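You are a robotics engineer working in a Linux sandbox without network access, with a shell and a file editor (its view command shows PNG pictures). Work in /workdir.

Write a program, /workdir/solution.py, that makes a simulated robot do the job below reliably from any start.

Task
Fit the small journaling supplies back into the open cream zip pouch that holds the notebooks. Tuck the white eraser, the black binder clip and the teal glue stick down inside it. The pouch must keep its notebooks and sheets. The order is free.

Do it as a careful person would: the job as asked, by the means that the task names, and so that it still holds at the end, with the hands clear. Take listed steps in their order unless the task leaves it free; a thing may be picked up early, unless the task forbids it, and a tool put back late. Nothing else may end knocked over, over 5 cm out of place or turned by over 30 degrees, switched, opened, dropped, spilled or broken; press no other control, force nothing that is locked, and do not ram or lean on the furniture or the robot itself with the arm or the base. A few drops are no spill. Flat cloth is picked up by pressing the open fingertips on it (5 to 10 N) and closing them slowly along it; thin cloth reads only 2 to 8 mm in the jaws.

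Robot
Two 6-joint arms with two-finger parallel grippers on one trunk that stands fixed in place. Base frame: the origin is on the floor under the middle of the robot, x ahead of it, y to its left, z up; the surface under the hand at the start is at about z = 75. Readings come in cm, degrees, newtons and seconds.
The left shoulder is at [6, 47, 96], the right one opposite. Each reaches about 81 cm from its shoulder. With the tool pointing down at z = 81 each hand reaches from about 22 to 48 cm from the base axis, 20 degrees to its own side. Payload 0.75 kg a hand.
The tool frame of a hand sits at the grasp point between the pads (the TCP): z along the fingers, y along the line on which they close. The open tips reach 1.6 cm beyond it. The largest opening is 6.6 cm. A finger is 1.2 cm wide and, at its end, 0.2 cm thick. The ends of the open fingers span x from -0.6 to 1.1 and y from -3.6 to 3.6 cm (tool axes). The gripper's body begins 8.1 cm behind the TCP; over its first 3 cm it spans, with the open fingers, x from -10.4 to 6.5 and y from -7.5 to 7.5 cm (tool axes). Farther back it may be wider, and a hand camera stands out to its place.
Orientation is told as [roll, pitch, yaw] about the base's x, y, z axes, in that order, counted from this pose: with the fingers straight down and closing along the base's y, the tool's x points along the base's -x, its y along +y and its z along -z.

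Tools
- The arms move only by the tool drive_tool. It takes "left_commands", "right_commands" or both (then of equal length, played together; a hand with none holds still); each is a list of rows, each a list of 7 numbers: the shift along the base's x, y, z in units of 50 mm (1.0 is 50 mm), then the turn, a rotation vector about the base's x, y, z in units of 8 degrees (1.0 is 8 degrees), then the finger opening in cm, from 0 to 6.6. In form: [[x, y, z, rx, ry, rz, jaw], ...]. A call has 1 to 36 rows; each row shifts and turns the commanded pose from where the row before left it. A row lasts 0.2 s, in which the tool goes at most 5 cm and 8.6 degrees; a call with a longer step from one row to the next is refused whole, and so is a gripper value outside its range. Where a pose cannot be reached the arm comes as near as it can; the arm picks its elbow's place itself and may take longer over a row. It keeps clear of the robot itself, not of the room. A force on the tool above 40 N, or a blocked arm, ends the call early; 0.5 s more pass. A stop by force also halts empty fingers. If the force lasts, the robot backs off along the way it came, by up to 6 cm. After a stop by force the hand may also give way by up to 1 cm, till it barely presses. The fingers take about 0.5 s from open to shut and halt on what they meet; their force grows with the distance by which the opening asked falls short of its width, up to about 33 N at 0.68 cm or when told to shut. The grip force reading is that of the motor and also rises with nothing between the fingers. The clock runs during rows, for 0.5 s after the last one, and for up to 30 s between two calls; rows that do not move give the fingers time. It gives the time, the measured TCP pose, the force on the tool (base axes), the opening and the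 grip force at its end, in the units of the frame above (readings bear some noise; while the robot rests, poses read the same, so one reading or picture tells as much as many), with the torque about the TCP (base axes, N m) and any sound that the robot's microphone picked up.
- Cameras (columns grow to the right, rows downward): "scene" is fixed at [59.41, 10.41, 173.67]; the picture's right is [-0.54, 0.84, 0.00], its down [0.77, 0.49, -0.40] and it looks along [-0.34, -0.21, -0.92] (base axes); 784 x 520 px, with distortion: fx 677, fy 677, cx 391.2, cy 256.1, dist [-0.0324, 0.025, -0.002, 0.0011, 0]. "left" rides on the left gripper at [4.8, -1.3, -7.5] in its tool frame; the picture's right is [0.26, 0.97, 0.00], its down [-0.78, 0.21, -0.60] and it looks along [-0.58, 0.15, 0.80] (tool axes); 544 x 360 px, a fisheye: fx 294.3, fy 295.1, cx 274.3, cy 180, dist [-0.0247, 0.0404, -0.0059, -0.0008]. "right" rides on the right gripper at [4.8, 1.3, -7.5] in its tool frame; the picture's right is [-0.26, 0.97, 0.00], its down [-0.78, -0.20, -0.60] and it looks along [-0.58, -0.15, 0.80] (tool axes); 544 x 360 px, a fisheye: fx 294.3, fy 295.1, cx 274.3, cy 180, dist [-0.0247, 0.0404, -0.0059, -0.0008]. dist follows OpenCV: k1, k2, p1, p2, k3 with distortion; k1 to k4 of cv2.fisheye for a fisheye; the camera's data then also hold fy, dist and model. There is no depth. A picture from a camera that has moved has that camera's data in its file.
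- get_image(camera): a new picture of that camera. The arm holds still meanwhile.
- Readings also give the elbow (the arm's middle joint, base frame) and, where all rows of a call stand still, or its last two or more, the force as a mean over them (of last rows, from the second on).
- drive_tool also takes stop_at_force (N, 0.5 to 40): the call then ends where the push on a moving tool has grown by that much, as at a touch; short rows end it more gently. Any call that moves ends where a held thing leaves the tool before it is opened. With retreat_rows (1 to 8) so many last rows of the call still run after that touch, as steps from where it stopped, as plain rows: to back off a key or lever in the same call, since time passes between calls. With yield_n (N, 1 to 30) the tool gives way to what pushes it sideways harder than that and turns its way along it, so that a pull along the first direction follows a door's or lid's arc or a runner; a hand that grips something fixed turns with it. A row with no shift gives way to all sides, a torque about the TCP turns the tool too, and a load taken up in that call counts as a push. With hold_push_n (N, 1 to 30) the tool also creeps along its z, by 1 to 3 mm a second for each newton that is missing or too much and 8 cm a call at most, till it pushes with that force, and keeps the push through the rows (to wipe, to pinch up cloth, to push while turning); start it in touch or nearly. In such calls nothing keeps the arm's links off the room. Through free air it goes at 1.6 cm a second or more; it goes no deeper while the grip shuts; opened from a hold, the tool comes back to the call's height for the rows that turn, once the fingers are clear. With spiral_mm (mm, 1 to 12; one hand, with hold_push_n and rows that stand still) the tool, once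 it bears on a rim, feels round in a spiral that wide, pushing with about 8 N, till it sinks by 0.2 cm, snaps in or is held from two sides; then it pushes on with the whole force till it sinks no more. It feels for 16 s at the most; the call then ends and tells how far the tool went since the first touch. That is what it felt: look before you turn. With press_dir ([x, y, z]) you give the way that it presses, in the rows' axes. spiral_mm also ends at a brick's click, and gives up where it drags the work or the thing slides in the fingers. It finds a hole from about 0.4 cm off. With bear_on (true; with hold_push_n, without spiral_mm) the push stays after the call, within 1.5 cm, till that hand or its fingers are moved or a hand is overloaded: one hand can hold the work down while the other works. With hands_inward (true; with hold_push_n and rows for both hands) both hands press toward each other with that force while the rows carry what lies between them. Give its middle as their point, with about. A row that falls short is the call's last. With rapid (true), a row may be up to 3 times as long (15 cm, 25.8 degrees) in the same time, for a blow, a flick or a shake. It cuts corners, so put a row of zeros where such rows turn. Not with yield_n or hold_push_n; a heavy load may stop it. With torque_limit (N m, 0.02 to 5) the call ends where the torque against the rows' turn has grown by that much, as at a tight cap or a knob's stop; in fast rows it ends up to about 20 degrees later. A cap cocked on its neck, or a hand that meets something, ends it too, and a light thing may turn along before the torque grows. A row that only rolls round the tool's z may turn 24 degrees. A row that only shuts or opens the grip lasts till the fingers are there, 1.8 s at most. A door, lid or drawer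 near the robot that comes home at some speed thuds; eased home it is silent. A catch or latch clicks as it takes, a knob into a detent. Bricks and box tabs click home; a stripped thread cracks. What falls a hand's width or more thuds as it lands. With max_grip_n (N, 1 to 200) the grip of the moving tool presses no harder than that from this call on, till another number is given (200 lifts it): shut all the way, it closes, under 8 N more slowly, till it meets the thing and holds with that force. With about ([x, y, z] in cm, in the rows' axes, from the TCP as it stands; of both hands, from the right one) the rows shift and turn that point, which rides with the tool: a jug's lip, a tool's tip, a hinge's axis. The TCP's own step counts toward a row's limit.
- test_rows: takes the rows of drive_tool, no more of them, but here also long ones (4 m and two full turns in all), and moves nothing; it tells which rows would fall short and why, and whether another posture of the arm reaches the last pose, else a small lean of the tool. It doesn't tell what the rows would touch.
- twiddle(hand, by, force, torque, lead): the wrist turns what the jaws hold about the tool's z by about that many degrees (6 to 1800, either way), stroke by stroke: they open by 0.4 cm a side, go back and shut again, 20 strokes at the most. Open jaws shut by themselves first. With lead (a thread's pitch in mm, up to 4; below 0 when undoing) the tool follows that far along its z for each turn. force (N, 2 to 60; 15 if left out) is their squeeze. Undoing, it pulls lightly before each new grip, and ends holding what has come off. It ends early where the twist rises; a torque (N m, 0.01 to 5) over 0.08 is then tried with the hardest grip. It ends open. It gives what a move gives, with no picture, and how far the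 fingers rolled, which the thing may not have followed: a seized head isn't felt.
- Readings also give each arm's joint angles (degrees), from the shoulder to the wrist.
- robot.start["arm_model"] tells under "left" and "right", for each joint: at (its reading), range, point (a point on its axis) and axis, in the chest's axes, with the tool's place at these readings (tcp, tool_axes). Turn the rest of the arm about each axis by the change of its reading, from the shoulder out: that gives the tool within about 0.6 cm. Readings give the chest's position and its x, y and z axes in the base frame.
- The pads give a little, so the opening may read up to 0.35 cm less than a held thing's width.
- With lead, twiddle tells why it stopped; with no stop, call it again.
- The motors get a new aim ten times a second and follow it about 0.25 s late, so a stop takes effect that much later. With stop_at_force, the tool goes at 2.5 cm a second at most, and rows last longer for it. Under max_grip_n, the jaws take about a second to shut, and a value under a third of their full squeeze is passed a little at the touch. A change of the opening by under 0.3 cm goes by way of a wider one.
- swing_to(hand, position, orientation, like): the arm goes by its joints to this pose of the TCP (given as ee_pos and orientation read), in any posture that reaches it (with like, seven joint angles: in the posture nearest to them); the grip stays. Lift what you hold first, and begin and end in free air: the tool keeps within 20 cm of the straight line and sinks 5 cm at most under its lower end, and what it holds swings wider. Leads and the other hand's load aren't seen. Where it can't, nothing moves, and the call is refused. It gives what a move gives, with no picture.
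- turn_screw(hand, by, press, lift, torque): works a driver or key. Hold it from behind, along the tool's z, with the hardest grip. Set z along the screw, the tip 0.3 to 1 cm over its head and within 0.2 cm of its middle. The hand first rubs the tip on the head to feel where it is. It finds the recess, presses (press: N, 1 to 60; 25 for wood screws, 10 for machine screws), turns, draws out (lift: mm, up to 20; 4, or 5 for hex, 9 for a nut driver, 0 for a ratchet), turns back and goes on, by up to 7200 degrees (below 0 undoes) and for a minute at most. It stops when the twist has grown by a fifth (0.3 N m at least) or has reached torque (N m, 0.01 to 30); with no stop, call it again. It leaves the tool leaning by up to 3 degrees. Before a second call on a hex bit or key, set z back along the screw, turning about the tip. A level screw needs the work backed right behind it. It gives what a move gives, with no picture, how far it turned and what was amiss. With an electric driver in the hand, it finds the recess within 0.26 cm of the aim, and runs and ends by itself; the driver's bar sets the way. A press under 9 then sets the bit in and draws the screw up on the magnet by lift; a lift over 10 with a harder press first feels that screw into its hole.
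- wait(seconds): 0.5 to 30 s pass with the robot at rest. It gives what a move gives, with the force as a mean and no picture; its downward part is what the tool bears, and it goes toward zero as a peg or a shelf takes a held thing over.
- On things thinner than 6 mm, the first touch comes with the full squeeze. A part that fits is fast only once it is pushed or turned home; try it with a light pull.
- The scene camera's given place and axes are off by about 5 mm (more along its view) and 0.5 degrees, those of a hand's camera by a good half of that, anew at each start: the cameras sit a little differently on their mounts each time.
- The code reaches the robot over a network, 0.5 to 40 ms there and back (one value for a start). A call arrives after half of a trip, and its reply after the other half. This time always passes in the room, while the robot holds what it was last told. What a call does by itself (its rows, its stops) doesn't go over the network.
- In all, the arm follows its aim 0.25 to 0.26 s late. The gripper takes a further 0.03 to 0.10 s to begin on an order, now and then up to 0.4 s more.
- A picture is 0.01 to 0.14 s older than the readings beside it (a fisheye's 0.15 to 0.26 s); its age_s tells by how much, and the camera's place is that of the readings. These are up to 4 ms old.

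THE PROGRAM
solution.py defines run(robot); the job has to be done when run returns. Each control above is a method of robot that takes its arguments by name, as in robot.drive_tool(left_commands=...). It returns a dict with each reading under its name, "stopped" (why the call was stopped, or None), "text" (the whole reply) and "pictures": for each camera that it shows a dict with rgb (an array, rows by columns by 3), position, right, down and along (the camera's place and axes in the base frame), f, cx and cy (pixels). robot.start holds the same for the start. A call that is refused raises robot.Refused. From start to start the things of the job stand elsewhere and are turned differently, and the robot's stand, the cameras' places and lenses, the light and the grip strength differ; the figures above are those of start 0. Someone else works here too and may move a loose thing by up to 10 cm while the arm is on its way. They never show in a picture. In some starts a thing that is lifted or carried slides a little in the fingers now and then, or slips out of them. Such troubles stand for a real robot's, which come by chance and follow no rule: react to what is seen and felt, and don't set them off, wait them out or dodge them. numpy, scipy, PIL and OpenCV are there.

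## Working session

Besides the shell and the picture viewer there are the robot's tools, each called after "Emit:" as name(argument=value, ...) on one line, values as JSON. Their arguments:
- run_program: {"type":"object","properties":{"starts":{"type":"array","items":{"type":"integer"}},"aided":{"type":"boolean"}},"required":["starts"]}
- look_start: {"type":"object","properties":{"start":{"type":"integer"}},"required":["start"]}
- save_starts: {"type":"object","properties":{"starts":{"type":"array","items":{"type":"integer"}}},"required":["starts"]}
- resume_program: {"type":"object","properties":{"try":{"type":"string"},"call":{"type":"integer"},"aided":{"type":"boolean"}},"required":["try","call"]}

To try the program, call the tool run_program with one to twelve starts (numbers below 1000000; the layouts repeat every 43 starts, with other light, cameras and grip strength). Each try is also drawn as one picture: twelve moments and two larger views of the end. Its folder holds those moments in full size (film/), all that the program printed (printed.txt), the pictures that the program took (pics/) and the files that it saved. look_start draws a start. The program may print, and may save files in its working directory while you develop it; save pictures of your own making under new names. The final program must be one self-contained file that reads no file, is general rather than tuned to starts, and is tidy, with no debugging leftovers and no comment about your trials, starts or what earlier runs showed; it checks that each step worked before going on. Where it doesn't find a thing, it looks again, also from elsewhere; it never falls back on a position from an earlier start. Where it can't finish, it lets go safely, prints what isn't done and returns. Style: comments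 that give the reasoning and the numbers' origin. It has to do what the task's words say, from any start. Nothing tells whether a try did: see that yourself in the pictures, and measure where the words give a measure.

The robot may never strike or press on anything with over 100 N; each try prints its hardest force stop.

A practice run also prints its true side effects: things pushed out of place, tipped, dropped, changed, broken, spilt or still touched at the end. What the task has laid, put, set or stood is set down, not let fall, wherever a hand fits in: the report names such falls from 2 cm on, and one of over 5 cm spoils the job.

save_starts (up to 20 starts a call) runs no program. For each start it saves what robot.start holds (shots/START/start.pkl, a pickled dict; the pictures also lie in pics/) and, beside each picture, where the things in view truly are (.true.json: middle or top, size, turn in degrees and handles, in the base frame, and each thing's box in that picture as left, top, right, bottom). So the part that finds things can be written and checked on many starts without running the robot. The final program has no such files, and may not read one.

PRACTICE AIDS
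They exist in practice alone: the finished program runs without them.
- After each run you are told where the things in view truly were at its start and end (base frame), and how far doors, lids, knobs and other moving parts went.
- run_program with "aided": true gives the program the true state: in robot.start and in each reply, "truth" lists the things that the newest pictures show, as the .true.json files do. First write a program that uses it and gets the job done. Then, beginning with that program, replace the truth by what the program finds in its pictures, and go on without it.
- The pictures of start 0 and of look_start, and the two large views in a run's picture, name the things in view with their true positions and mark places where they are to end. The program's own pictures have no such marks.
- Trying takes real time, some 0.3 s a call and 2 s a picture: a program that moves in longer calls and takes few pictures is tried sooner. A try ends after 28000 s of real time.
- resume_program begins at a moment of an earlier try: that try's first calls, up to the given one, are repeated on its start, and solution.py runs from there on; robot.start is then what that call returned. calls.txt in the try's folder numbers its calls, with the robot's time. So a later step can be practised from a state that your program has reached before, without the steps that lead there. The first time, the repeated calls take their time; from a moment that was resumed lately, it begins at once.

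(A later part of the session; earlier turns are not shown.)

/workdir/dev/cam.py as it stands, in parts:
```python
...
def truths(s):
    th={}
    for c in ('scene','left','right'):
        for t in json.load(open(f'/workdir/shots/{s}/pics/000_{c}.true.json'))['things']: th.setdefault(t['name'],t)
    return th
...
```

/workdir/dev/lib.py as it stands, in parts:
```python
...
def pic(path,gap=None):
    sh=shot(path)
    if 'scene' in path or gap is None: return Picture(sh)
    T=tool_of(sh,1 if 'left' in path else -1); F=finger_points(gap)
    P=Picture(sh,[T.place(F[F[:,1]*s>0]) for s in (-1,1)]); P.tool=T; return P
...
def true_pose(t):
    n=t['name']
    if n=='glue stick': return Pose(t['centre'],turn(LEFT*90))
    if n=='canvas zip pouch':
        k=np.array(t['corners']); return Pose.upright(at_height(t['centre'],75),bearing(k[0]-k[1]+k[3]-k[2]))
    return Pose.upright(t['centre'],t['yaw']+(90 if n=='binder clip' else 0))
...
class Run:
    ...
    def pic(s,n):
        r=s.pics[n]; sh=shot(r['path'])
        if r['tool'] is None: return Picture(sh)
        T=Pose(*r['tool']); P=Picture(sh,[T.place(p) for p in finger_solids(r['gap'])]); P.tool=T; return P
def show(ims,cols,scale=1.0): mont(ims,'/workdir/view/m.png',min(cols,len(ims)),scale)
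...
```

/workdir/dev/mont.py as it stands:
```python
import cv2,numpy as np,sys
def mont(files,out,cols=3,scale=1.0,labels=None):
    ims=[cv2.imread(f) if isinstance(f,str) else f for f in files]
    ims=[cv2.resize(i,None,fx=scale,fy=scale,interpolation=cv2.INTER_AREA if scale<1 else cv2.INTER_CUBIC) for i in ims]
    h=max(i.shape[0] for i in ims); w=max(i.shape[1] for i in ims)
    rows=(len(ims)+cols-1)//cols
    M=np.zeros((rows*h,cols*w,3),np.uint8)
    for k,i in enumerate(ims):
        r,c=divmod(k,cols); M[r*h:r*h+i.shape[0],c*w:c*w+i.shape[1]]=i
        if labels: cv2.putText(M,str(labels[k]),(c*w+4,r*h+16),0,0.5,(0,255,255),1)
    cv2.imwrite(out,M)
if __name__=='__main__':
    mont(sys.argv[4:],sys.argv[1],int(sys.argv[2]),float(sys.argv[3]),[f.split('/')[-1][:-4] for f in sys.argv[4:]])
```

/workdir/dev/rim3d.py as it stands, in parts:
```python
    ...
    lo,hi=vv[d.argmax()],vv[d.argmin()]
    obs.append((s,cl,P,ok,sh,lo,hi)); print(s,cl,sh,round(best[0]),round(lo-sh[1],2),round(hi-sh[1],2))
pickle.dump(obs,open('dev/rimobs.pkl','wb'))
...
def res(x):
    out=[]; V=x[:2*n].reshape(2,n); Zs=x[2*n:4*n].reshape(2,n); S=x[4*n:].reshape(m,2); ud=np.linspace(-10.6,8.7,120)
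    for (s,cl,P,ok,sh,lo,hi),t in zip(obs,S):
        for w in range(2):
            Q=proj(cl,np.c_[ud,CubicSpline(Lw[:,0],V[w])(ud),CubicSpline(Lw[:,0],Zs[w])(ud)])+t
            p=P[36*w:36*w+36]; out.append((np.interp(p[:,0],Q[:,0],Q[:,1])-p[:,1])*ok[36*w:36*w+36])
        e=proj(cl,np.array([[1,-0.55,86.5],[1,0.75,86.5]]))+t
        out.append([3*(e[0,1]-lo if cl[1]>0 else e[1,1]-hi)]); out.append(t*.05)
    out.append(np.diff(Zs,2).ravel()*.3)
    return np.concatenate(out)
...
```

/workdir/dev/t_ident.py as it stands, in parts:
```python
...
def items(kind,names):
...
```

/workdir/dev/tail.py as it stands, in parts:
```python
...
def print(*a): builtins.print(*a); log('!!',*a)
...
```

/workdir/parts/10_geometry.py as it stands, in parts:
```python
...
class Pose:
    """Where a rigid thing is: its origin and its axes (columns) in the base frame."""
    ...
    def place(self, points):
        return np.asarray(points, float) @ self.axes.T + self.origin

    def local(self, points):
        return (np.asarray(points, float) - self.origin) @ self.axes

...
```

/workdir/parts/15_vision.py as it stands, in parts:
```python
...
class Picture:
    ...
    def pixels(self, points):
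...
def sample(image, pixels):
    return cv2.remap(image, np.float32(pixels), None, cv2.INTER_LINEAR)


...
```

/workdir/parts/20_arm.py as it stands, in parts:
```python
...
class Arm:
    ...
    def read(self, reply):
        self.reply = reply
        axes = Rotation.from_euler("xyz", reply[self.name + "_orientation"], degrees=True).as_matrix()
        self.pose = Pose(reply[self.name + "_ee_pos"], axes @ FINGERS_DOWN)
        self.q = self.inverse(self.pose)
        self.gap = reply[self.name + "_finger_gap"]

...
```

View /workdir/view/m.png

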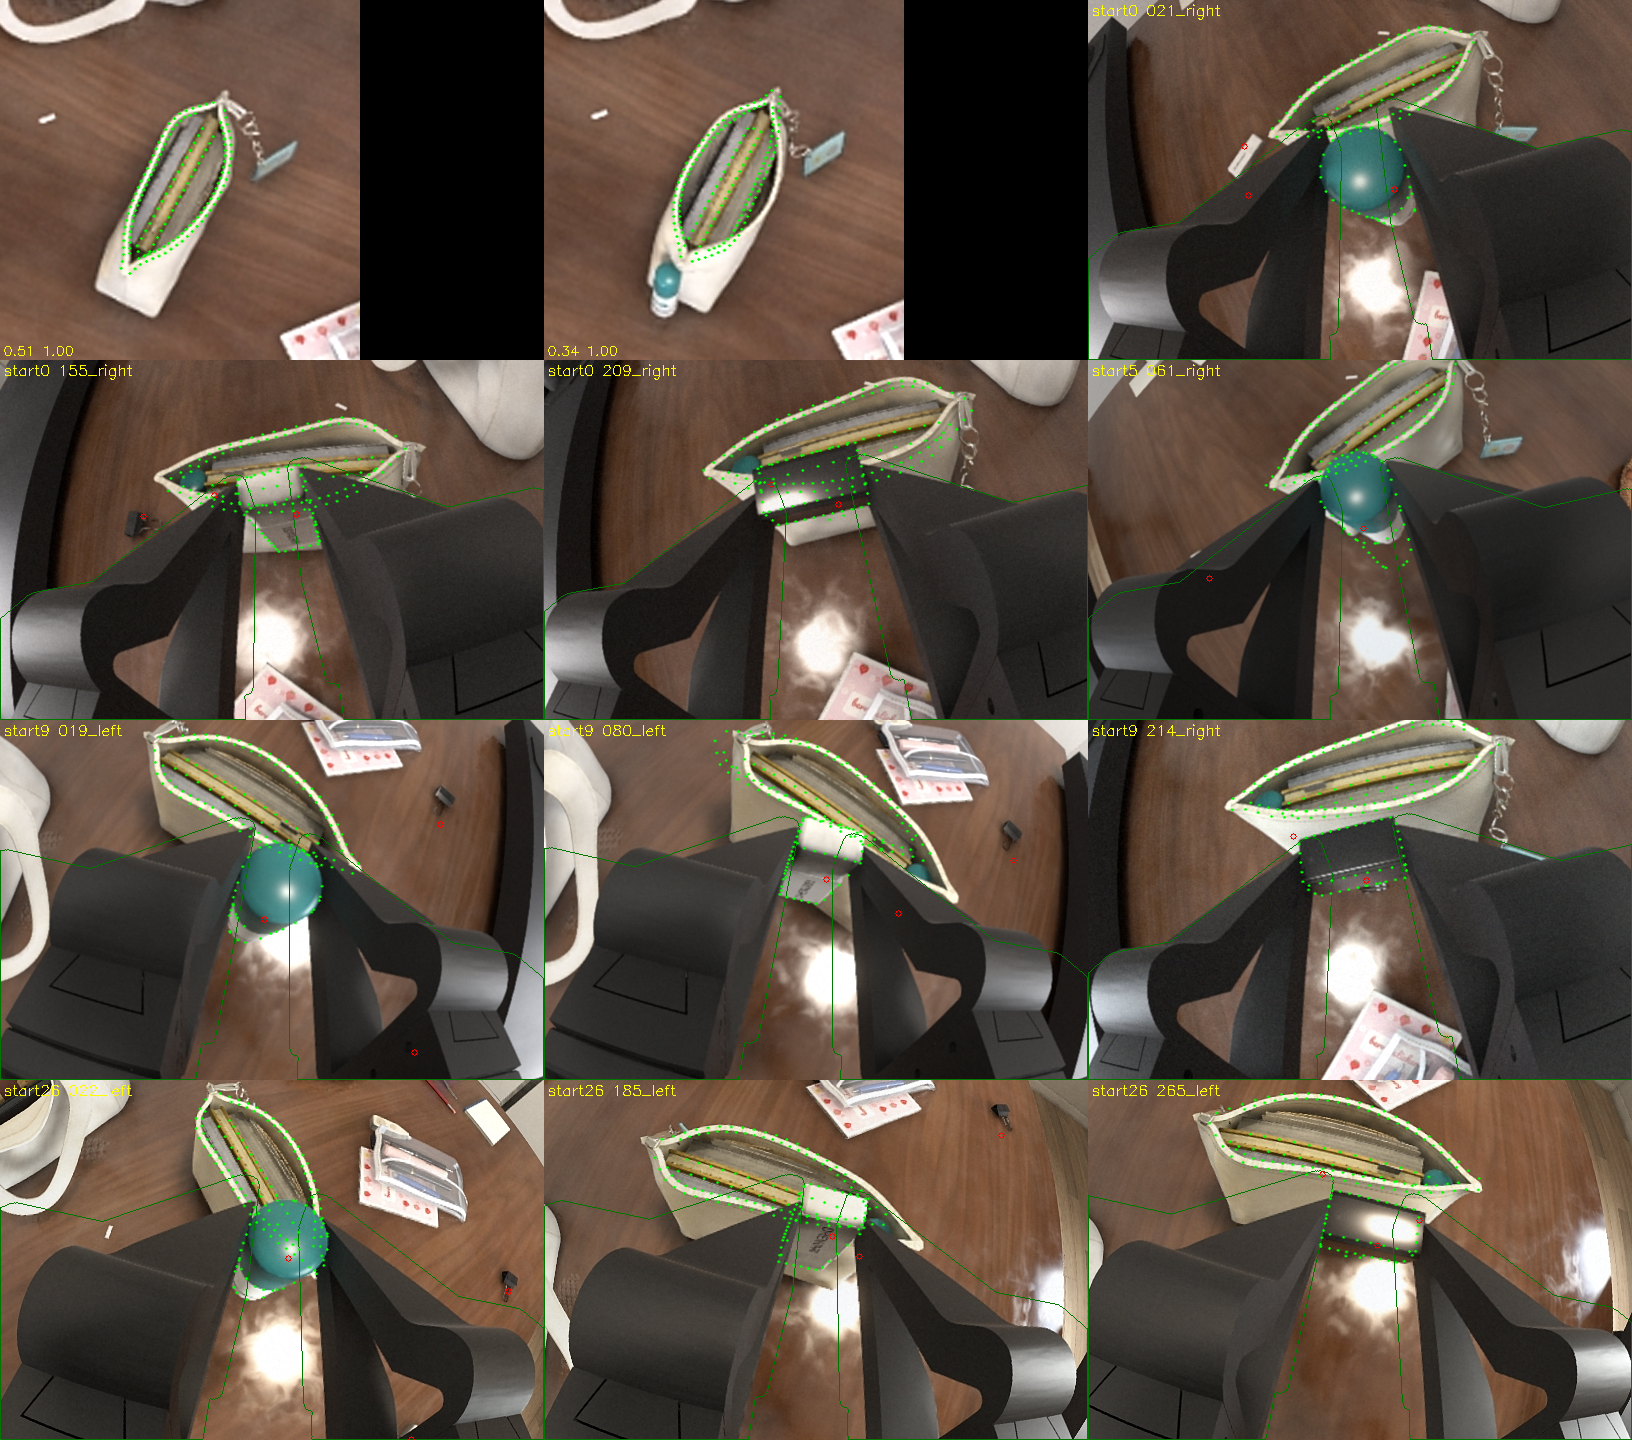

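```bash
cd /workdir && python - <<'E'
exec(open('/workdir/dev/lib.py').read())
np.set_printoptions(precision=1,suppress=True)
for s in (0,5,9,26):
    b=Run(f'020_start{s}'); last=None
    for k,p in b.pics.items():
        if p.get('load') and p['load'][0] in p['truth']:
            n=p['load'][0]; T=Pose(*p['tool'])@Pose(*p['load'][1]); t=p['truth'][n]
            if n!=last: print(); print(s,k,n[:2],'scene pouch err',(p['pouch'][0]-p['truth']['canvas zip pouch']['centre'])[:2] if 'canvas zip pouch' in p['truth'] else '',end=' | ')
            last=n; print(t['centre']-T.origin,end=' ')
print()
# lags in guarded descents
for s in (0,5,9,26):
    b=Run(f'020_start{s}'); D=[x for x in b.R if x['kind']=='drive']; cur=[]; prev=0
    for d in D+[dict(who=[0]*4,n=0,rows=9)]:
        g=d['who'][:3]==['follow','line','tuck'] and d['rows']<=2
        if g and (not cur or d['n']==prev+1): cur.append(d['pos'][2]-d['cmd'][2])
        else:
            if len(cur)>3: print(s,np.array2string(np.array(cur)-cur[0],precision=2,max_line_width=200))
            cur=[d['pos'][2]-d['cmd'][2]] if g else []
        prev=d['n']
E
```

```text
0 021_right gl scene pouch err [-0.7 -0.1] | [ 0.6 -0.4 -0.1] [ 0.4 -0.2 -0.2] [ 0.5 -0.2 -0.2] [ 0.5 -0.2 -0.2] [ 0.6 -0.1 -0.2] [ 0.7 -0.2 -0.3] [ 0.7 -0.2 -0.3] 
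0 155_right er scene pouch err [0.8 1.1] | [ 0.6 -0.1  0.2] [ 0.5 -0.2  0.7] [ 0.5 -0.3  0.7] [ 0.4 -0.3  0.7] [ 0.5 -0.3  0.4] [ 0.5 -0.4  0.3] [ 0.5 -0.4  0.3] 
0 209_right bi scene pouch err [-0.7  0. ] | [ 0.7 -0.5  1. ] [ 0.4 -0.6  0.9] [ 0.6 -0.7  0.9] [ 0.6 -0.6  0.8] [ 0.6 -0.6  0.8] [ 0.7 -0.7  0.7] [ 0.7 -0.6  0.8] 
5 061_right gl scene pouch err [-0.3 -1.1] | [-0.1  1.6 -1.7] [ 0.1  1.8 -1.4] [-0.7  0.6 -1.6] [-0.8  0.5 -1.6] [-0.8  0.5 -1.5] [-0.9  0.5 -1.6] [-1.1  0.4 -1.8] 
9 019_left gl scene pouch err [ 0.6 -0.8] | [-0.7 -0.1 -0.9] [-0.4  0.2 -0.9] [-0.5  0.2 -0.9] [-0.4  0.2 -0.9] [-0.4  0.2 -0.9] [-0.6  0.1 -0.7] [-0.7 -0.  -0.7] 
9 080_left er scene pouch err [4.8 1.4] | [-0.9 -0.5 -0.8] [-0.4  0.  -0.5] [-0.6 -0.  -0.4] [-0.6 -0.  -0.5] [-0.4  0.2 -0.5] [-0.6  0.1 -0.5] [-0.4  0.3 -0.5] [-0.4  0.3 -0.7] [-0.6  0.1 -0.5] [-0.4  0.4 -0.6] [-0.4  0.4 -0.6] [-0.5  0.1 -0.5] [-0.6  0.1 -0.5] 
9 214_right bi scene pouch err [ 0.6 -0.9] | [-0.3 -0.  -0.5] [-0.  -0.3 -0.5] [-0.2 -0.1 -0.4] [-0.1 -0.1 -0.4] [-0.2 -0.1 -0.4] [-0.2 -0.1 -0.4] [-0.2 -0.1 -0.4] 
26 022_left gl scene pouch err [-0.1  1.1] | [ 0.6 -1.2 -0.2] [ 0.6 -1.1 -0.1] [ 0.5 -1.2  0.1] [ 0.5 -1.2  0. ] [ 0.6 -1.1  0. ] [ 0.7 -1.2 -0.1] [ 0.7 -1.1 -0.1] [ 0.7 -1.1 -0.1] [ 0.6 -1.2 -0.1] [ 0.5 -1.4 -0.2] 
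26 185_left er scene pouch err [ 1.7 -1.9] | [-0.4 -1.3 -1.1] [-0.2 -1.3 -1. ] [-0.1 -1.7 -1.2] [-0.1 -1.6 -1.2] [ 0.  -1.6 -1.2] [-0.2 -1.6 -1.2] [-0.1 -1.7 -1.2] 
26 265_left bi scene pouch err [0.  0.7] | [-0.6 -1.2 -0.8] [-0.4 -0.8 -0.2] [-0.7 -0.9 -0.2] [-0.6 -0.9 -0.2] [-0.6 -1.  -0.2] [-0.7 -1.  -0.1] [-0.8 -1.  -0.1] 
```

```bash
cd /workdir && python - <<'E'
exec(open('/workdir/dev/lib.py').read())
for s in (0,5,9,26):
    b=Run(f'020_start{s}'); D=[x for x in b.R if x['kind']=='drive']; cur=[]; prev=0
    for d in D+[dict(who=[0]*4,n=0,rows=9)]:
        g=d['who']==['follow','line','g','tuck'] and d['rows']<=2
        if g and (not cur or d['n']==prev+1): cur.append(d['pos'][2]-d['cmd'][2])
        else:
            if len(cur)>3 and s in(0,26): print(s,' '.join(f'{100*(c-cur[0]):.0f}' for c in cur))
            cur=[d['pos'][2]-d['cmd'][2]] if g else []
        prev=d['n']
def ortho(P,F,z,res=.06):
    u,v=np.meshgrid(np.arange(-14,13,res),np.arange(7,-7,-res)); return np.uint8(sample(P.rgb,P.pixels(F.place(np.dstack([u,v,0*u+z-75]))))[...,::-1]).copy()
ims=[]
for s in (0,9,26):
    b=Run(f'020_start{s}'); ks=[k for k in b.pics if 'scene' in k]; F=true_pose(b.pics[ks[0]]['truth']['canvas zip pouch'])
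    for k in (ks[0],ks[1],ks[-1]):
        im=ortho(b.pic(k),F,87.9); ims.append(im); cv2.putText(im,f'{s} {k} cam {F.local(b.pic(k).camera.origin).round()}',(2,12),0,.45,(0,255,255))
show(ims,3)
E
```

```text
0 0 33 64 97 -5
0 0 5 9 5 -0 -2 8 -2
0 0 9 5 10 2 14 13 8 5
0 0 -9 -30 -6 25 56 -1
0 0 37 38 5 2 7 6 -2
0 0 -48 -12 -9 -12
0 0 -8 -6 -1 -8 -14 -10 -10 1 4 -1 32 59 -7
0 0 -10 -18 -19 -23 -17 -16 -21
26 0 28 61 94 2
26 0 -4 -5 30 70 16
26 0 -12 -12 -8 -9 -8 -16 -18
26 0 3 2 9 6 4 -4 4 -1
26 0 32 65 93 -29
26 0 -10 -6 -16 -8 -20 -18 -22
26 0 -14 -1 -1
26 0 -3 2 5 5 7 6 11 15 7 8 8 38 67 -9
26 0 -1 -7 -1 -1 -5 -9 -22
26 0 -1 10 8
```

View /workdir/view/m.png

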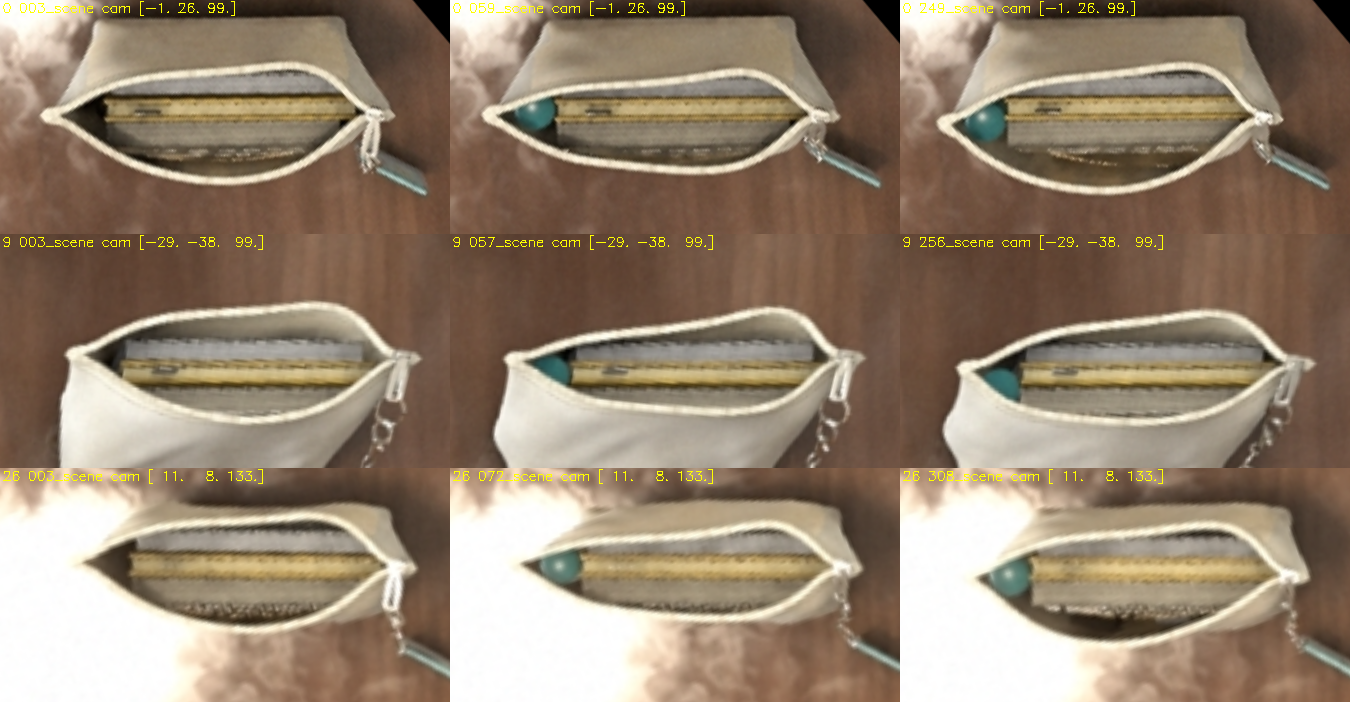

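```bash
cd /workdir && sed -i 's/\[1,-0.55,86.5\],\[1,0.75,86.5\]/[1,-0.55,85.9],[1,0.75,85.9]/; s/; print(s,cl,sh,round(best\[0\]),round(lo-sh\[1\],2),round(hi-sh\[1\],2))//' dev/rim3d.py && python dev/rim3d.py; python - <<'E'
exec(open('/workdir/dev/lib.py').read())
for s in (0,9):
  T=truths(s); F=true_pose(T['canvas zip pouch'])
  for n in ('canvas zip pouch','pouch zip slider','yellow notebook','yellow notebook cover','grey notebook','white memo book','black sticker album','kraft card'):
    t=T.get(n)
    if t: print(s,n,(F.local(t['centre'])+[0,0,75]).round(1),t.get('size'),t.get('foot_top_z'),t.get('top_z'),(F.local(t['corners'])+[0,0,75]).round(1).tolist() if 'corners' in t else '')
b=Run('020_start0')
for k in ('003_scene','059_scene','249_scene'):
    t=b.pics[k]['truth']['canvas zip pouch']; print(t)
E
```

```text
u [-10.6  -9.   -7.   -5.   -2.5   0.    2.5   4.5   6.    7.3   8.7]
[[ 0.46  0.99  1.97  2.54  2.83  2.97  3.19  3.26  2.86  1.84  0.42]
 [-0.4  -0.27 -1.73 -2.66 -3.31 -3.6  -3.38 -2.78 -1.94 -0.91  0.12]
 [87.71 87.6  87.58 87.54 87.5  87.52 87.55 87.6  87.66 87.51 87.26]
 [87.28 87.22 87.18 87.39 87.49 87.52 87.53 87.5  87.43 87.29 87.33]]
0.032099680686827003 [0.15 0.13]
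0 canvas zip pouch [ 0.   0.  80.8] None None 87.8 [[8.5, 3.2, 75.0], [-8.4, 3.1, 75.0], [-8.4, -3.3, 75.1], [8.5, -3.3, 75.0]]
0 yellow notebook [ 0.6 -0.  80.8] [11.4, 15.6, 1.0] [75.1, 86.5] None 
0 yellow notebook cover [ 0.6  0.7 80.7] None None None 
0 grey notebook [ 0.1 -1.5 80.2] [10.3, 14.4, 1.5] [75.1, 85.4] None 
0 white memo book [ 0.6  1.6 80.3] [10.4, 14.6, 1.1] [75.1, 85.5] None 
0 black sticker album [ 0.5  2.5 79.9] [9.6, 12.8, 0.3] [75.1, 84.7] None 
0 kraft card [-0.1 -2.7 80.7] None None 86.3 [[4.4, -2.4, 86.3], [-4.6, -2.5, 86.3], [-4.6, -2.9, 75.1], [4.4, -2.8, 75.1]]
9 canvas zip pouch [ 0.   0.  80.8] None None 87.8 [[8.5, 3.2, 75.0], [-8.4, 3.1, 75.0], [-8.4, -3.3, 75.1], [8.5, -3.3, 75.0]]
9 yellow notebook [ 0.6 -0.  80.8] [11.4, 15.6, 1.0] [75.1, 86.5] None 
9 yellow notebook cover [ 0.6  0.7 80.7] None None None 
9 grey notebook [ 0.1 -1.5 80.2] [10.3, 14.4, 1.5] [75.1, 85.4] None 
{'name': 'canvas zip pouch', 'centre': [57.1, -15.5, 80.8], 'corners': [[65.9, -13.5, 75.0], [49.2, -11.3, 75.0], [48.3, -17.6, 75.1], [65.1, -19.9, 75.0]], 'top_z': 87.8}
{'name': 'canvas zip pouch', 'centre': [56.9, -15.5, 80.7], 'corners': [[65.9, -13.5, 75.1], [46.1, -13.7, 87.1], [48.3, -17.6, 75.0], [65.1, -19.9, 75.1]], 'top_z': 87.8}
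{'name': 'canvas zip pouch', 'centre': [56.9, -15.7, 80.6], 'corners': [[65.9, -13.5, 75.1], [49.2, -11.3, 75.0], [48.3, -17.6, 75.0], [65.1, -19.9, 75.1]], 'top_z': 87.8}
```

```bash
cd /workdir && wc -l parts/*.py dev/*.py && cat build.sh && cat parts/10_geometry.py parts/15_vision.py
```

```text
    96 parts/10_geometry.py
   241 parts/15_vision.py
    65 parts/17_things.py
   196 parts/20_arm.py
   409 parts/50_job.py
    15 dev/aid.py
   113 dev/base.py
    44 dev/cam.py
    22 dev/clipshape.py
    90 dev/exp1.py
    19 dev/exp2.py
    32 dev/exp3.py
    40 dev/exp4.py
    30 dev/exp5.py
    15 dev/exp6.py
    99 dev/exp_head.py
    38 dev/fake.py
    16 dev/index.py
     9 dev/inner.py
    12 dev/lag.py
    29 dev/lag2.py
    27 dev/lag3.py
    57 dev/lib.py
     1 dev/modes.py
    13 dev/mont.py
    17 dev/pics.py
    16 dev/reach.py
    42 dev/rim3d.py
    15 dev/sc.py
     9 dev/show.py
     9 dev/t_false.py
    34 dev/t_ident.py
    14 dev/t_identplot.py
     6 dev/t_identshow.py
    12 dev/t_low.py
    11 dev/t_mask.py
    16 dev/t_plan.py
    12 dev/t_pouch.py
    25 dev/t_scene.py
    81 dev/tail.py
    14 dev/truths.py
  2061 total
cat /workdir/parts/*.py > /workdir/solution.py; [ "$1" = final ] || cat /workdir/dev/tail.py >> /workdir/solution.py
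from copy import copy
from itertools import chain, product

import cv2
import numpy as np
from scipy.spatial import ConvexHull
from scipy.spatial.transform import Rotation

# ---------------------------------------------------------------- geometry (cm, degrees)

AHEAD, LEFT, UP = np.eye(3)
FINGERS_DOWN = np.diag([-1.0, 1.0, -1.0])    # the tool's axes at orientation [0, 0, 0]
TABLE = 75.0


def turn(vector):
    """Rotation matrix of a rotation vector in degrees."""
    return cv2.Rodrigues(np.radians(np.asarray(vector, float)))[0]


def turn_between(old, new):
    return Rotation.from_matrix(new @ old.T).as_rotvec(degrees=True)


def level(heading):
    return turn(UP * heading) @ AHEAD


def bearing(vector):
    return np.degrees(np.arctan2(vector[1], vector[0]))


def wrap(angle):
    return (angle + 180) % 360 - 180


def at_height(point, z):
    return np.array([point[0], point[1], z])


def hand_axes(heading, tilt=0, camera_up=False):
    """Fingers leaning by tilt from straight down toward the heading, closing level.

    The hand's camera is then on the underside; half a roll brings it to the top."""
    return turn(UP * heading) @ turn(-LEFT * tilt) @ FINGERS_DOWN @ turn(UP * 180 * camera_up)


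class Pose:
    """Where a rigid thing is: its origin and its axes (columns) in the base frame."""

    def __init__(self, origin, axes):
        self.origin, self.axes = np.asarray(origin, float), axes

    @classmethod
    def upright(cls, origin, heading):
        return cls(origin, turn(UP * heading))

    @property
    def heading(self):
        return bearing(self.axes[:, 0])

    def place(self, points):
        return np.asarray(points, float) @ self.axes.T + self.origin

    def local(self, points):
        return (np.asarray(points, float) - self.origin) @ self.axes

    def inverse(self):
        return Pose(self.local(np.zeros(3)), self.axes.T)

    def shifted(self, shift):
        return Pose(self.origin + shift, self.axes)

    def __matmul__(self, other):
        return Pose(self.place(other.origin), self.axes @ other.axes)


def grid_points(xs, ys, zs):
    return np.array([(x, y, z) for x in xs for y in ys for z in zs], float)


class Block:
    """An upright box that the hand has to keep clear of."""

    def __init__(self, pose, low, high):
        self.pose, self.low, self.high = pose, np.array(low, float), np.array(high, float)

    def distance(self, points):
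        local = self.pose.local(points)
        outside = np.maximum(self.low - local, local - self.high)
        return (np.linalg.norm(np.maximum(outside, 0), axis=-1) + np.minimum(outside.max(-1), 0)).min()


# The plate that carries the two arms, as the scene camera shows it.
PLATFORM = Block(Pose.upright([0, 0, 0], 0), [-25, -62, 0], [17, 62, 83.3])



# ---------------------------------------------------------------- seeing

# What sets a surface off from its surroundings, as weights on the logarithms of red, green and
# blue. Only differences across an edge are used, so exposure and colour cast drop out. The wooden
# table is richer in red than in blue by a logarithm of about 0.4, in light and in shade alike;
# white, black and steel are not, so one tone, GREY, serves for all of them.
GREY, PALE, TEAL, YELLOW, PLAIN = np.array([[-4, 0, 4], [-1.5, 0, 3.5], [-2.0, 2.0, 0], [1.5, 1.5, -3.0], [0, 0, 0]])


class Picture:
    """A picture with its camera's model. A hand's own fingers are blanked out."""

    def __init__(self, shot, fingers=()):
        u, _, v = np.linalg.svd(np.transpose([shot["right"], shot["down"], shot["along"]]))
        self.camera = Pose(shot["position"], u @ v)
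        self.focal, self.centre = np.array([shot["f"], shot["fy"]]), np.array([shot["cx"], shot["cy"]])
        self.lens, self.fisheye = np.array(shot["dist"], float), shot["model"] == "fisheye"
        self.rgb = np.asarray(shot["rgb"], np.float32)
        self.free = np.ones(self.rgb.shape[:2], np.float32)
        for finger in fingers:
            hull = cv2.convexHull(np.int32(self.pixels(finger)))
            cv2.fillConvexPoly(self.free, hull, 0)
            cv2.polylines(self.free, [hull], True, 0, 16)    # the camera's mount is some 3 mm off
        self.layers = {}

    def unmasked(self):
        whole = copy(self)
        whole.free, whole.layers = np.ones_like(self.free), {}
        return whole

    def pixels(self, points):
        x, y, z = np.moveaxis(self.camera.local(points), -1, 0)
        k = self.lens
        if self.fisheye:
            radius = np.hypot(x, y) + 1e-9
            angle = np.minimum(np.arctan2(radius, z), 1.5)
            scale = angle * np.polyval([*k[::-1], 1], angle ** 2) / radius
            return np.stack([x * scale, y * scale], -1) * self.focal + self.centre
        x, y = x / z, y / z
        r2 = x * x + y * y
        scale = np.polyval([k[4], k[1], k[0], 1], r2) + 2 * (k[2] * y + k[3] * x)
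        return np.stack([x * scale + k[3] * r2, y * scale + k[2] * r2], -1) * self.focal + self.centre

    def pixels_per_cm(self, point):
        return self.focal[0] / np.linalg.norm(point - self.camera.origin)

    def layer(self, blur):
        """At this blur: the log colours, and each edge's sharpness with its doubled direction."""
        if blur not in self.layers:
            smooth = cv2.GaussianBlur(self.rgb, (0, 0), blur)
            down, right = np.gradient(smooth, axis=(0, 1))
            energy = (right ** 2 + down ** 2).sum(2) + 1e-6
            # Measured against the steepest slope nearby, an edge peaks at 1 whatever its contrast.
            # The floor, a slope of 1 to 4 grey levels across the blur, keeps grain and wood figure out.
            floor = 3 * ((0.7 + smooth.mean(2) / 85) / blur) ** 2
            window = cv2.getStructuringElement(cv2.MORPH_ELLIPSE, (2 * round(2 * blur + 1) + 1,) * 2)
            scale = self.free / (cv2.dilate(energy, window) + floor)
            edges = np.dstack([(right ** 2 - down ** 2).sum(2) * scale, 2 * (right * down).sum(2) * scale, self.free])
            self.layers[blur] = np.log(smooth + 12), edges
        return self.layers[blur]

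    def probe(self, outline, origins, axes, blur, reach=0.15):
        """Per pose and outline point: how sharp an edge runs along it (-1 to 1), the tone reach cm
        inside and outside of it, whether it is in view, and its length."""
        colours, edges = self.layer(blur)
        points, steps, tones = outline
        at, ahead = (self.pixels(origins[:, None] + p @ axes.transpose(0, 2, 1)) for p in (points, points + steps))
        length = np.linalg.norm(ahead - at, axis=-1) + 1e-9
        inward = (ahead - at)[..., ::-1] * [1, -1] / length[..., None]
        edge = sample(edges, at)
        sharp = edge[..., 0] * (inward[..., 0] ** 2 - inward[..., 1] ** 2) + edge[..., 1] * 2 * inward.prod(-1)
        inward *= max(1.5 * blur + 0.5, reach * self.pixels_per_cm(origins[0]))
        inside, outside = ((sample(colours, at + side) * tones).sum(-1) for side in (inward, -inward))
        return sharp, inside, outside, edge[..., 2], length

    def support(self, outline, origins, axes, blur):
        """Per pose and outline point: its support (-1 to 1), whether it is in view, and its length."""
        sharp, inside, outside, in_view, length = self.probe(outline, origins, axes, blur)
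        return np.where(outline[2].any(1), 0.65 * sharp + 0.35 * np.tanh(inside - outside) * in_view, sharp), in_view, length


def sample(image, pixels):
    return cv2.remap(image, np.float32(pixels), None, cv2.INTER_LINEAR)


class Solid:
    """A convex part of a thing, of one tone."""

    def __init__(self, corners, tone):
        hull = ConvexHull(corners)
        self.planes, self.tone = hull.equations, tone
        # Each edge once per face it bounds, running anticlockwise as seen from outside that face.
        ends, faces = [], []
        for face, (triangle, neighbours) in enumerate(zip(hull.points[hull.simplices], hull.neighbors)):
            sense = int(np.sign(np.cross(triangle[1] - triangle[0], triangle[2] - triangle[0]) @ self.planes[face, :3]))
            ends += [[triangle[(k + sense) % 3], triangle[(k - sense) % 3]] for k in range(3)]
            faces += [[face, neighbour] for neighbour in neighbours]
        self.ends, self.faces = np.array(ends), np.array(faces)
        normals = self.planes[self.faces, :3]
        self.creases = ((normals[:, 0] * normals[:, 1]).sum(1) < 0.65) & (self.faces[:, 0] < self.faces[:, 1])

    def contour(self, eye):
        front = (self.planes @ [*eye, 1] > 0)[self.faces]
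        return ([(start, end, self.tone, 1) for start, end in self.ends[front[:, 0] & ~front[:, 1]]]
                + [(start, end, PLAIN, 0.7) for start, end in self.ends[front.all(1) & self.creases]])

    def hides(self, points, eye):
        normals = self.planes[:, :3].T
        rate = (eye - points) @ normals + 1e-9
        crossing = -(points @ normals + self.planes[:, 3] + 0.04) / rate
        return np.where(rate < 0, crossing, 0).max(1) < np.where(rate > 0, crossing, 1).min(1)


def polyline(points, tone, weight=1):
    """Fixed lines of a shape; seen from above, the toned surface lies to their left."""
    points = np.array(points, float)
    return [(start, end, tone, weight) for start, end in zip(points, points[1:])]


class Shape:
    """What a thing looks like: the contours of its solids, and fixed lines."""

    def __init__(self, solids=(), lines=()):
        self.solids, self.lines = solids, list(lines)

    def outline(self, eye, count):
        """Points spread evenly over the lines as seen from eye, with their directions and tones."""
        lines = self.lines + [line for solid in self.solids for line in solid.contour(eye)]
        starts, ends, tones, weights = map(np.array, zip(*lines))
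        lengths = weights * np.linalg.norm(np.cross(ends - starts, eye - starts), axis=1) / ((eye - starts) ** 2).sum(1)
        totals = np.cumsum([0, *lengths])
        place = np.interp((np.arange(count) + 0.5) / count * totals[-1], totals, np.arange(len(totals)))
        line = place.astype(int)
        steps = (ends - starts)[line]
        points = starts[line] + steps * (place - line)[:, None]
        shown = ~np.any([np.zeros(count, bool), *(solid.hides(points, eye) for solid in self.solids)], 0)
        return points[shown], 0.02 * (steps / lengths[line, None] * weights[line, None] * totals[-1] / count)[shown], tones[line][shown]


class Sighting:
    """A shape at a pose in a picture.

    quality is the mean support for its outline. Clutter often matches two or three sides of a
    thing, so relief tells how the weakest quarter of its first solid's outline stands out."""

    def __init__(self, picture, shape, pose):
        outline = shape.outline(pose.local(picture.camera.origin), 160)
        view = outline, pose.origin[None], pose.axes[None], max(0.8, round(0.04 * picture.pixels_per_cm(pose.origin)))
        support, in_view, _ = picture.support(*view)
        self.pose, self.in_view = pose, in_view.mean()
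        self.quality, self.relief = support.mean() / max(self.in_view, 0.3), 0
        if shape.solids:
            tone = shape.solids[0].tone
            own = (outline[2] == tone).all(1) & (in_view > 0.5)
            inside, outside = (values[own] for values in picture.probe(*view, 0.35)[1:3])
            # Teal and blue lie beyond grey on the same scale: grey reads 0.2 at most, teal 0.65 or more.
            right_colour = (inside > 0.5) == np.array_equal(tone, TEAL)
            self.relief = np.sort([0, *np.tanh(inside - outside) * right_colour])[:own.sum() // 4 + 1].mean()


def fit(picture, shape, guess, shifts, turns, effort=3000):
    """The pose near guess whose outline the picture supports best.

    shifts and turns are rows of vectors (cm, degrees): the ways in which the guess may be wrong,
    each as long as its standard deviation. A swarm of poses is drawn from them and then bred,
    on a less and less blurred picture."""
    ways = np.vstack([np.pad(shifts, ((0, 0), (0, 3))), np.pad(turns, ((0, 0), (3, 0)))])
    random = np.random.default_rng(0)
    swarm = random.normal(size=(effort, len(ways))) * random.uniform(0.3, 1.3, (effort, 1))
    scale = picture.pixels_per_cm(guess.origin)
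    # A step of 1 cm, or of 20 degrees, moves an outline by about 1 cm.
    stride = np.minimum(1 / np.linalg.norm(ways / [1, 1, 1, 20, 20, 20], axis=1), 2)
    best = guess
    for width in np.geomspace(0.3, 0.02, 14):
        blur = max(0.8, round(width * scale * 0.6))
        change = swarm @ ways
        origins = guess.origin + change[:, :3]
        axes = Rotation.from_rotvec(change[:, 3:], degrees=True).as_matrix() @ guess.axes
        outline = shape.outline(best.local(picture.camera.origin), 48 if width > 0.2 else 110)
        support, in_view, length = picture.support(outline, origins, axes, blur)
        # Summed by length, so that matching all of a thing beats matching one face of it.
        merit = ((support - 0.15 * in_view) * length).sum(1) / np.median(length.sum(1))
        order = np.argsort(0.006 * (swarm ** 2).sum(1) - merit)[:24]
        best = Pose(origins[order[0]], axes[order[0]])
        parent, one, other = swarm[order[random.integers(24, size=(3, effort // 10))]]
        swarm = np.vstack([swarm[order], parent + 0.6 * (one - other) + random.normal(size=parent.shape) * width * stride * 0.7])
    return Sighting(picture, shape, best)


def proposals(picture, shape, rest, count):
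    """The likeliest poses on the whole table for a thing that rests like the pose rest.

    The picture is redrawn as seen from above, and the thing's outline slid over it at each heading."""
    cell, span = 0.3, 40
    points, steps, tones = shape.outline(rest.local(rest.origin + 300 * UP), 150)
    points, steps = rest.place(points)[tones.any(1)], steps[tones.any(1)] @ rest.axes.T
    tones = tones[tones.any(1)]
    middle = at_height(points.mean(0), 0)
    rest, points = rest.shifted(-middle), points - middle
    ground = np.stack(np.meshgrid(np.arange(18, 85, cell), np.arange(-58, 68, cell), [np.median(points[:, 2])]), -1)[:, :, 0]
    pixels = picture.pixels(ground)
    colours = cv2.GaussianBlur(sample(picture.layer(0.8)[0], pixels), (0, 0), 0.8)
    in_view = cv2.erode(sample(picture.free, pixels), np.ones((5, 5)))
    slopes = {}
    for tone in np.unique(tones, axis=0):
        slope = np.float32(np.gradient(colours @ tone, axis=(1, 0)))
        slopes[tuple(tone)] = slope * in_view / np.sqrt((slope ** 2).sum(0) + 0.3 ** 2)
    headings, scores = np.arange(0, 360, 10), []
    for heading in headings:
        cells = np.round((points @ turn(UP * heading).T)[:, 1::-1] / cell).astype(int) + span
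        inward = steps @ turn(UP * (heading + 90)).T / np.linalg.norm(steps, axis=1, keepdims=True)
        score = 0
        for tone, slope in slopes.items():
            for axis in (0, 1):
                kernel = np.zeros((2 * span + 1,) * 2, np.float32)
                np.add.at(kernel, tuple(cells.T), inward[:, axis] * (tones == tone).all(1))
                score = score + cv2.filter2D(slope[axis], -1, kernel, borderType=cv2.BORDER_CONSTANT)
        scores.append(score)
    best = np.max(scores, 0)
    peaks = np.argwhere(best == cv2.dilate(best, np.ones((17, 17))))
    peaks = sorted(map(tuple, peaks), key=lambda peak: -best[peak])[:count]
    # Which end is which often shows only in details that this coarse match leaves out.
    return [[Pose.upright(at_height(ground[peak], 0), headings[np.argmax([score[peak] for score in scores])] + flip) @ rest
             for flip in (0, 180)] for peak in peaks]


def refit(picture, shape, guess, across, depth, tilt, spin, effort=3000):
    """A fit whose doubts lie across and along the line of sight, in tilt, and about the vertical."""
    ray = guess.origin - picture.camera.origin
    sight = np.linalg.svd([ray])[2]
    return fit(picture, shape, guess, sight * [[depth], [across], [across]], np.diag([tilt, tilt, spin]), effort)


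def search(picture, shape, rest, count):
    """Sightings all over the table, the best first. A hand's camera may point 2 to 6 degrees off."""
    depth, tilt = (1.0, 2.0) if picture.fisheye else (0.1, 0.1)
    found = [max((refit(picture, shape, guess, 0.5, depth, tilt, 8, 700) for guess in guesses), key=lambda seen: seen.quality)
             for guesses in proposals(picture, shape, rest, count)]
    return sorted(found, key=lambda seen: -seen.quality)
```

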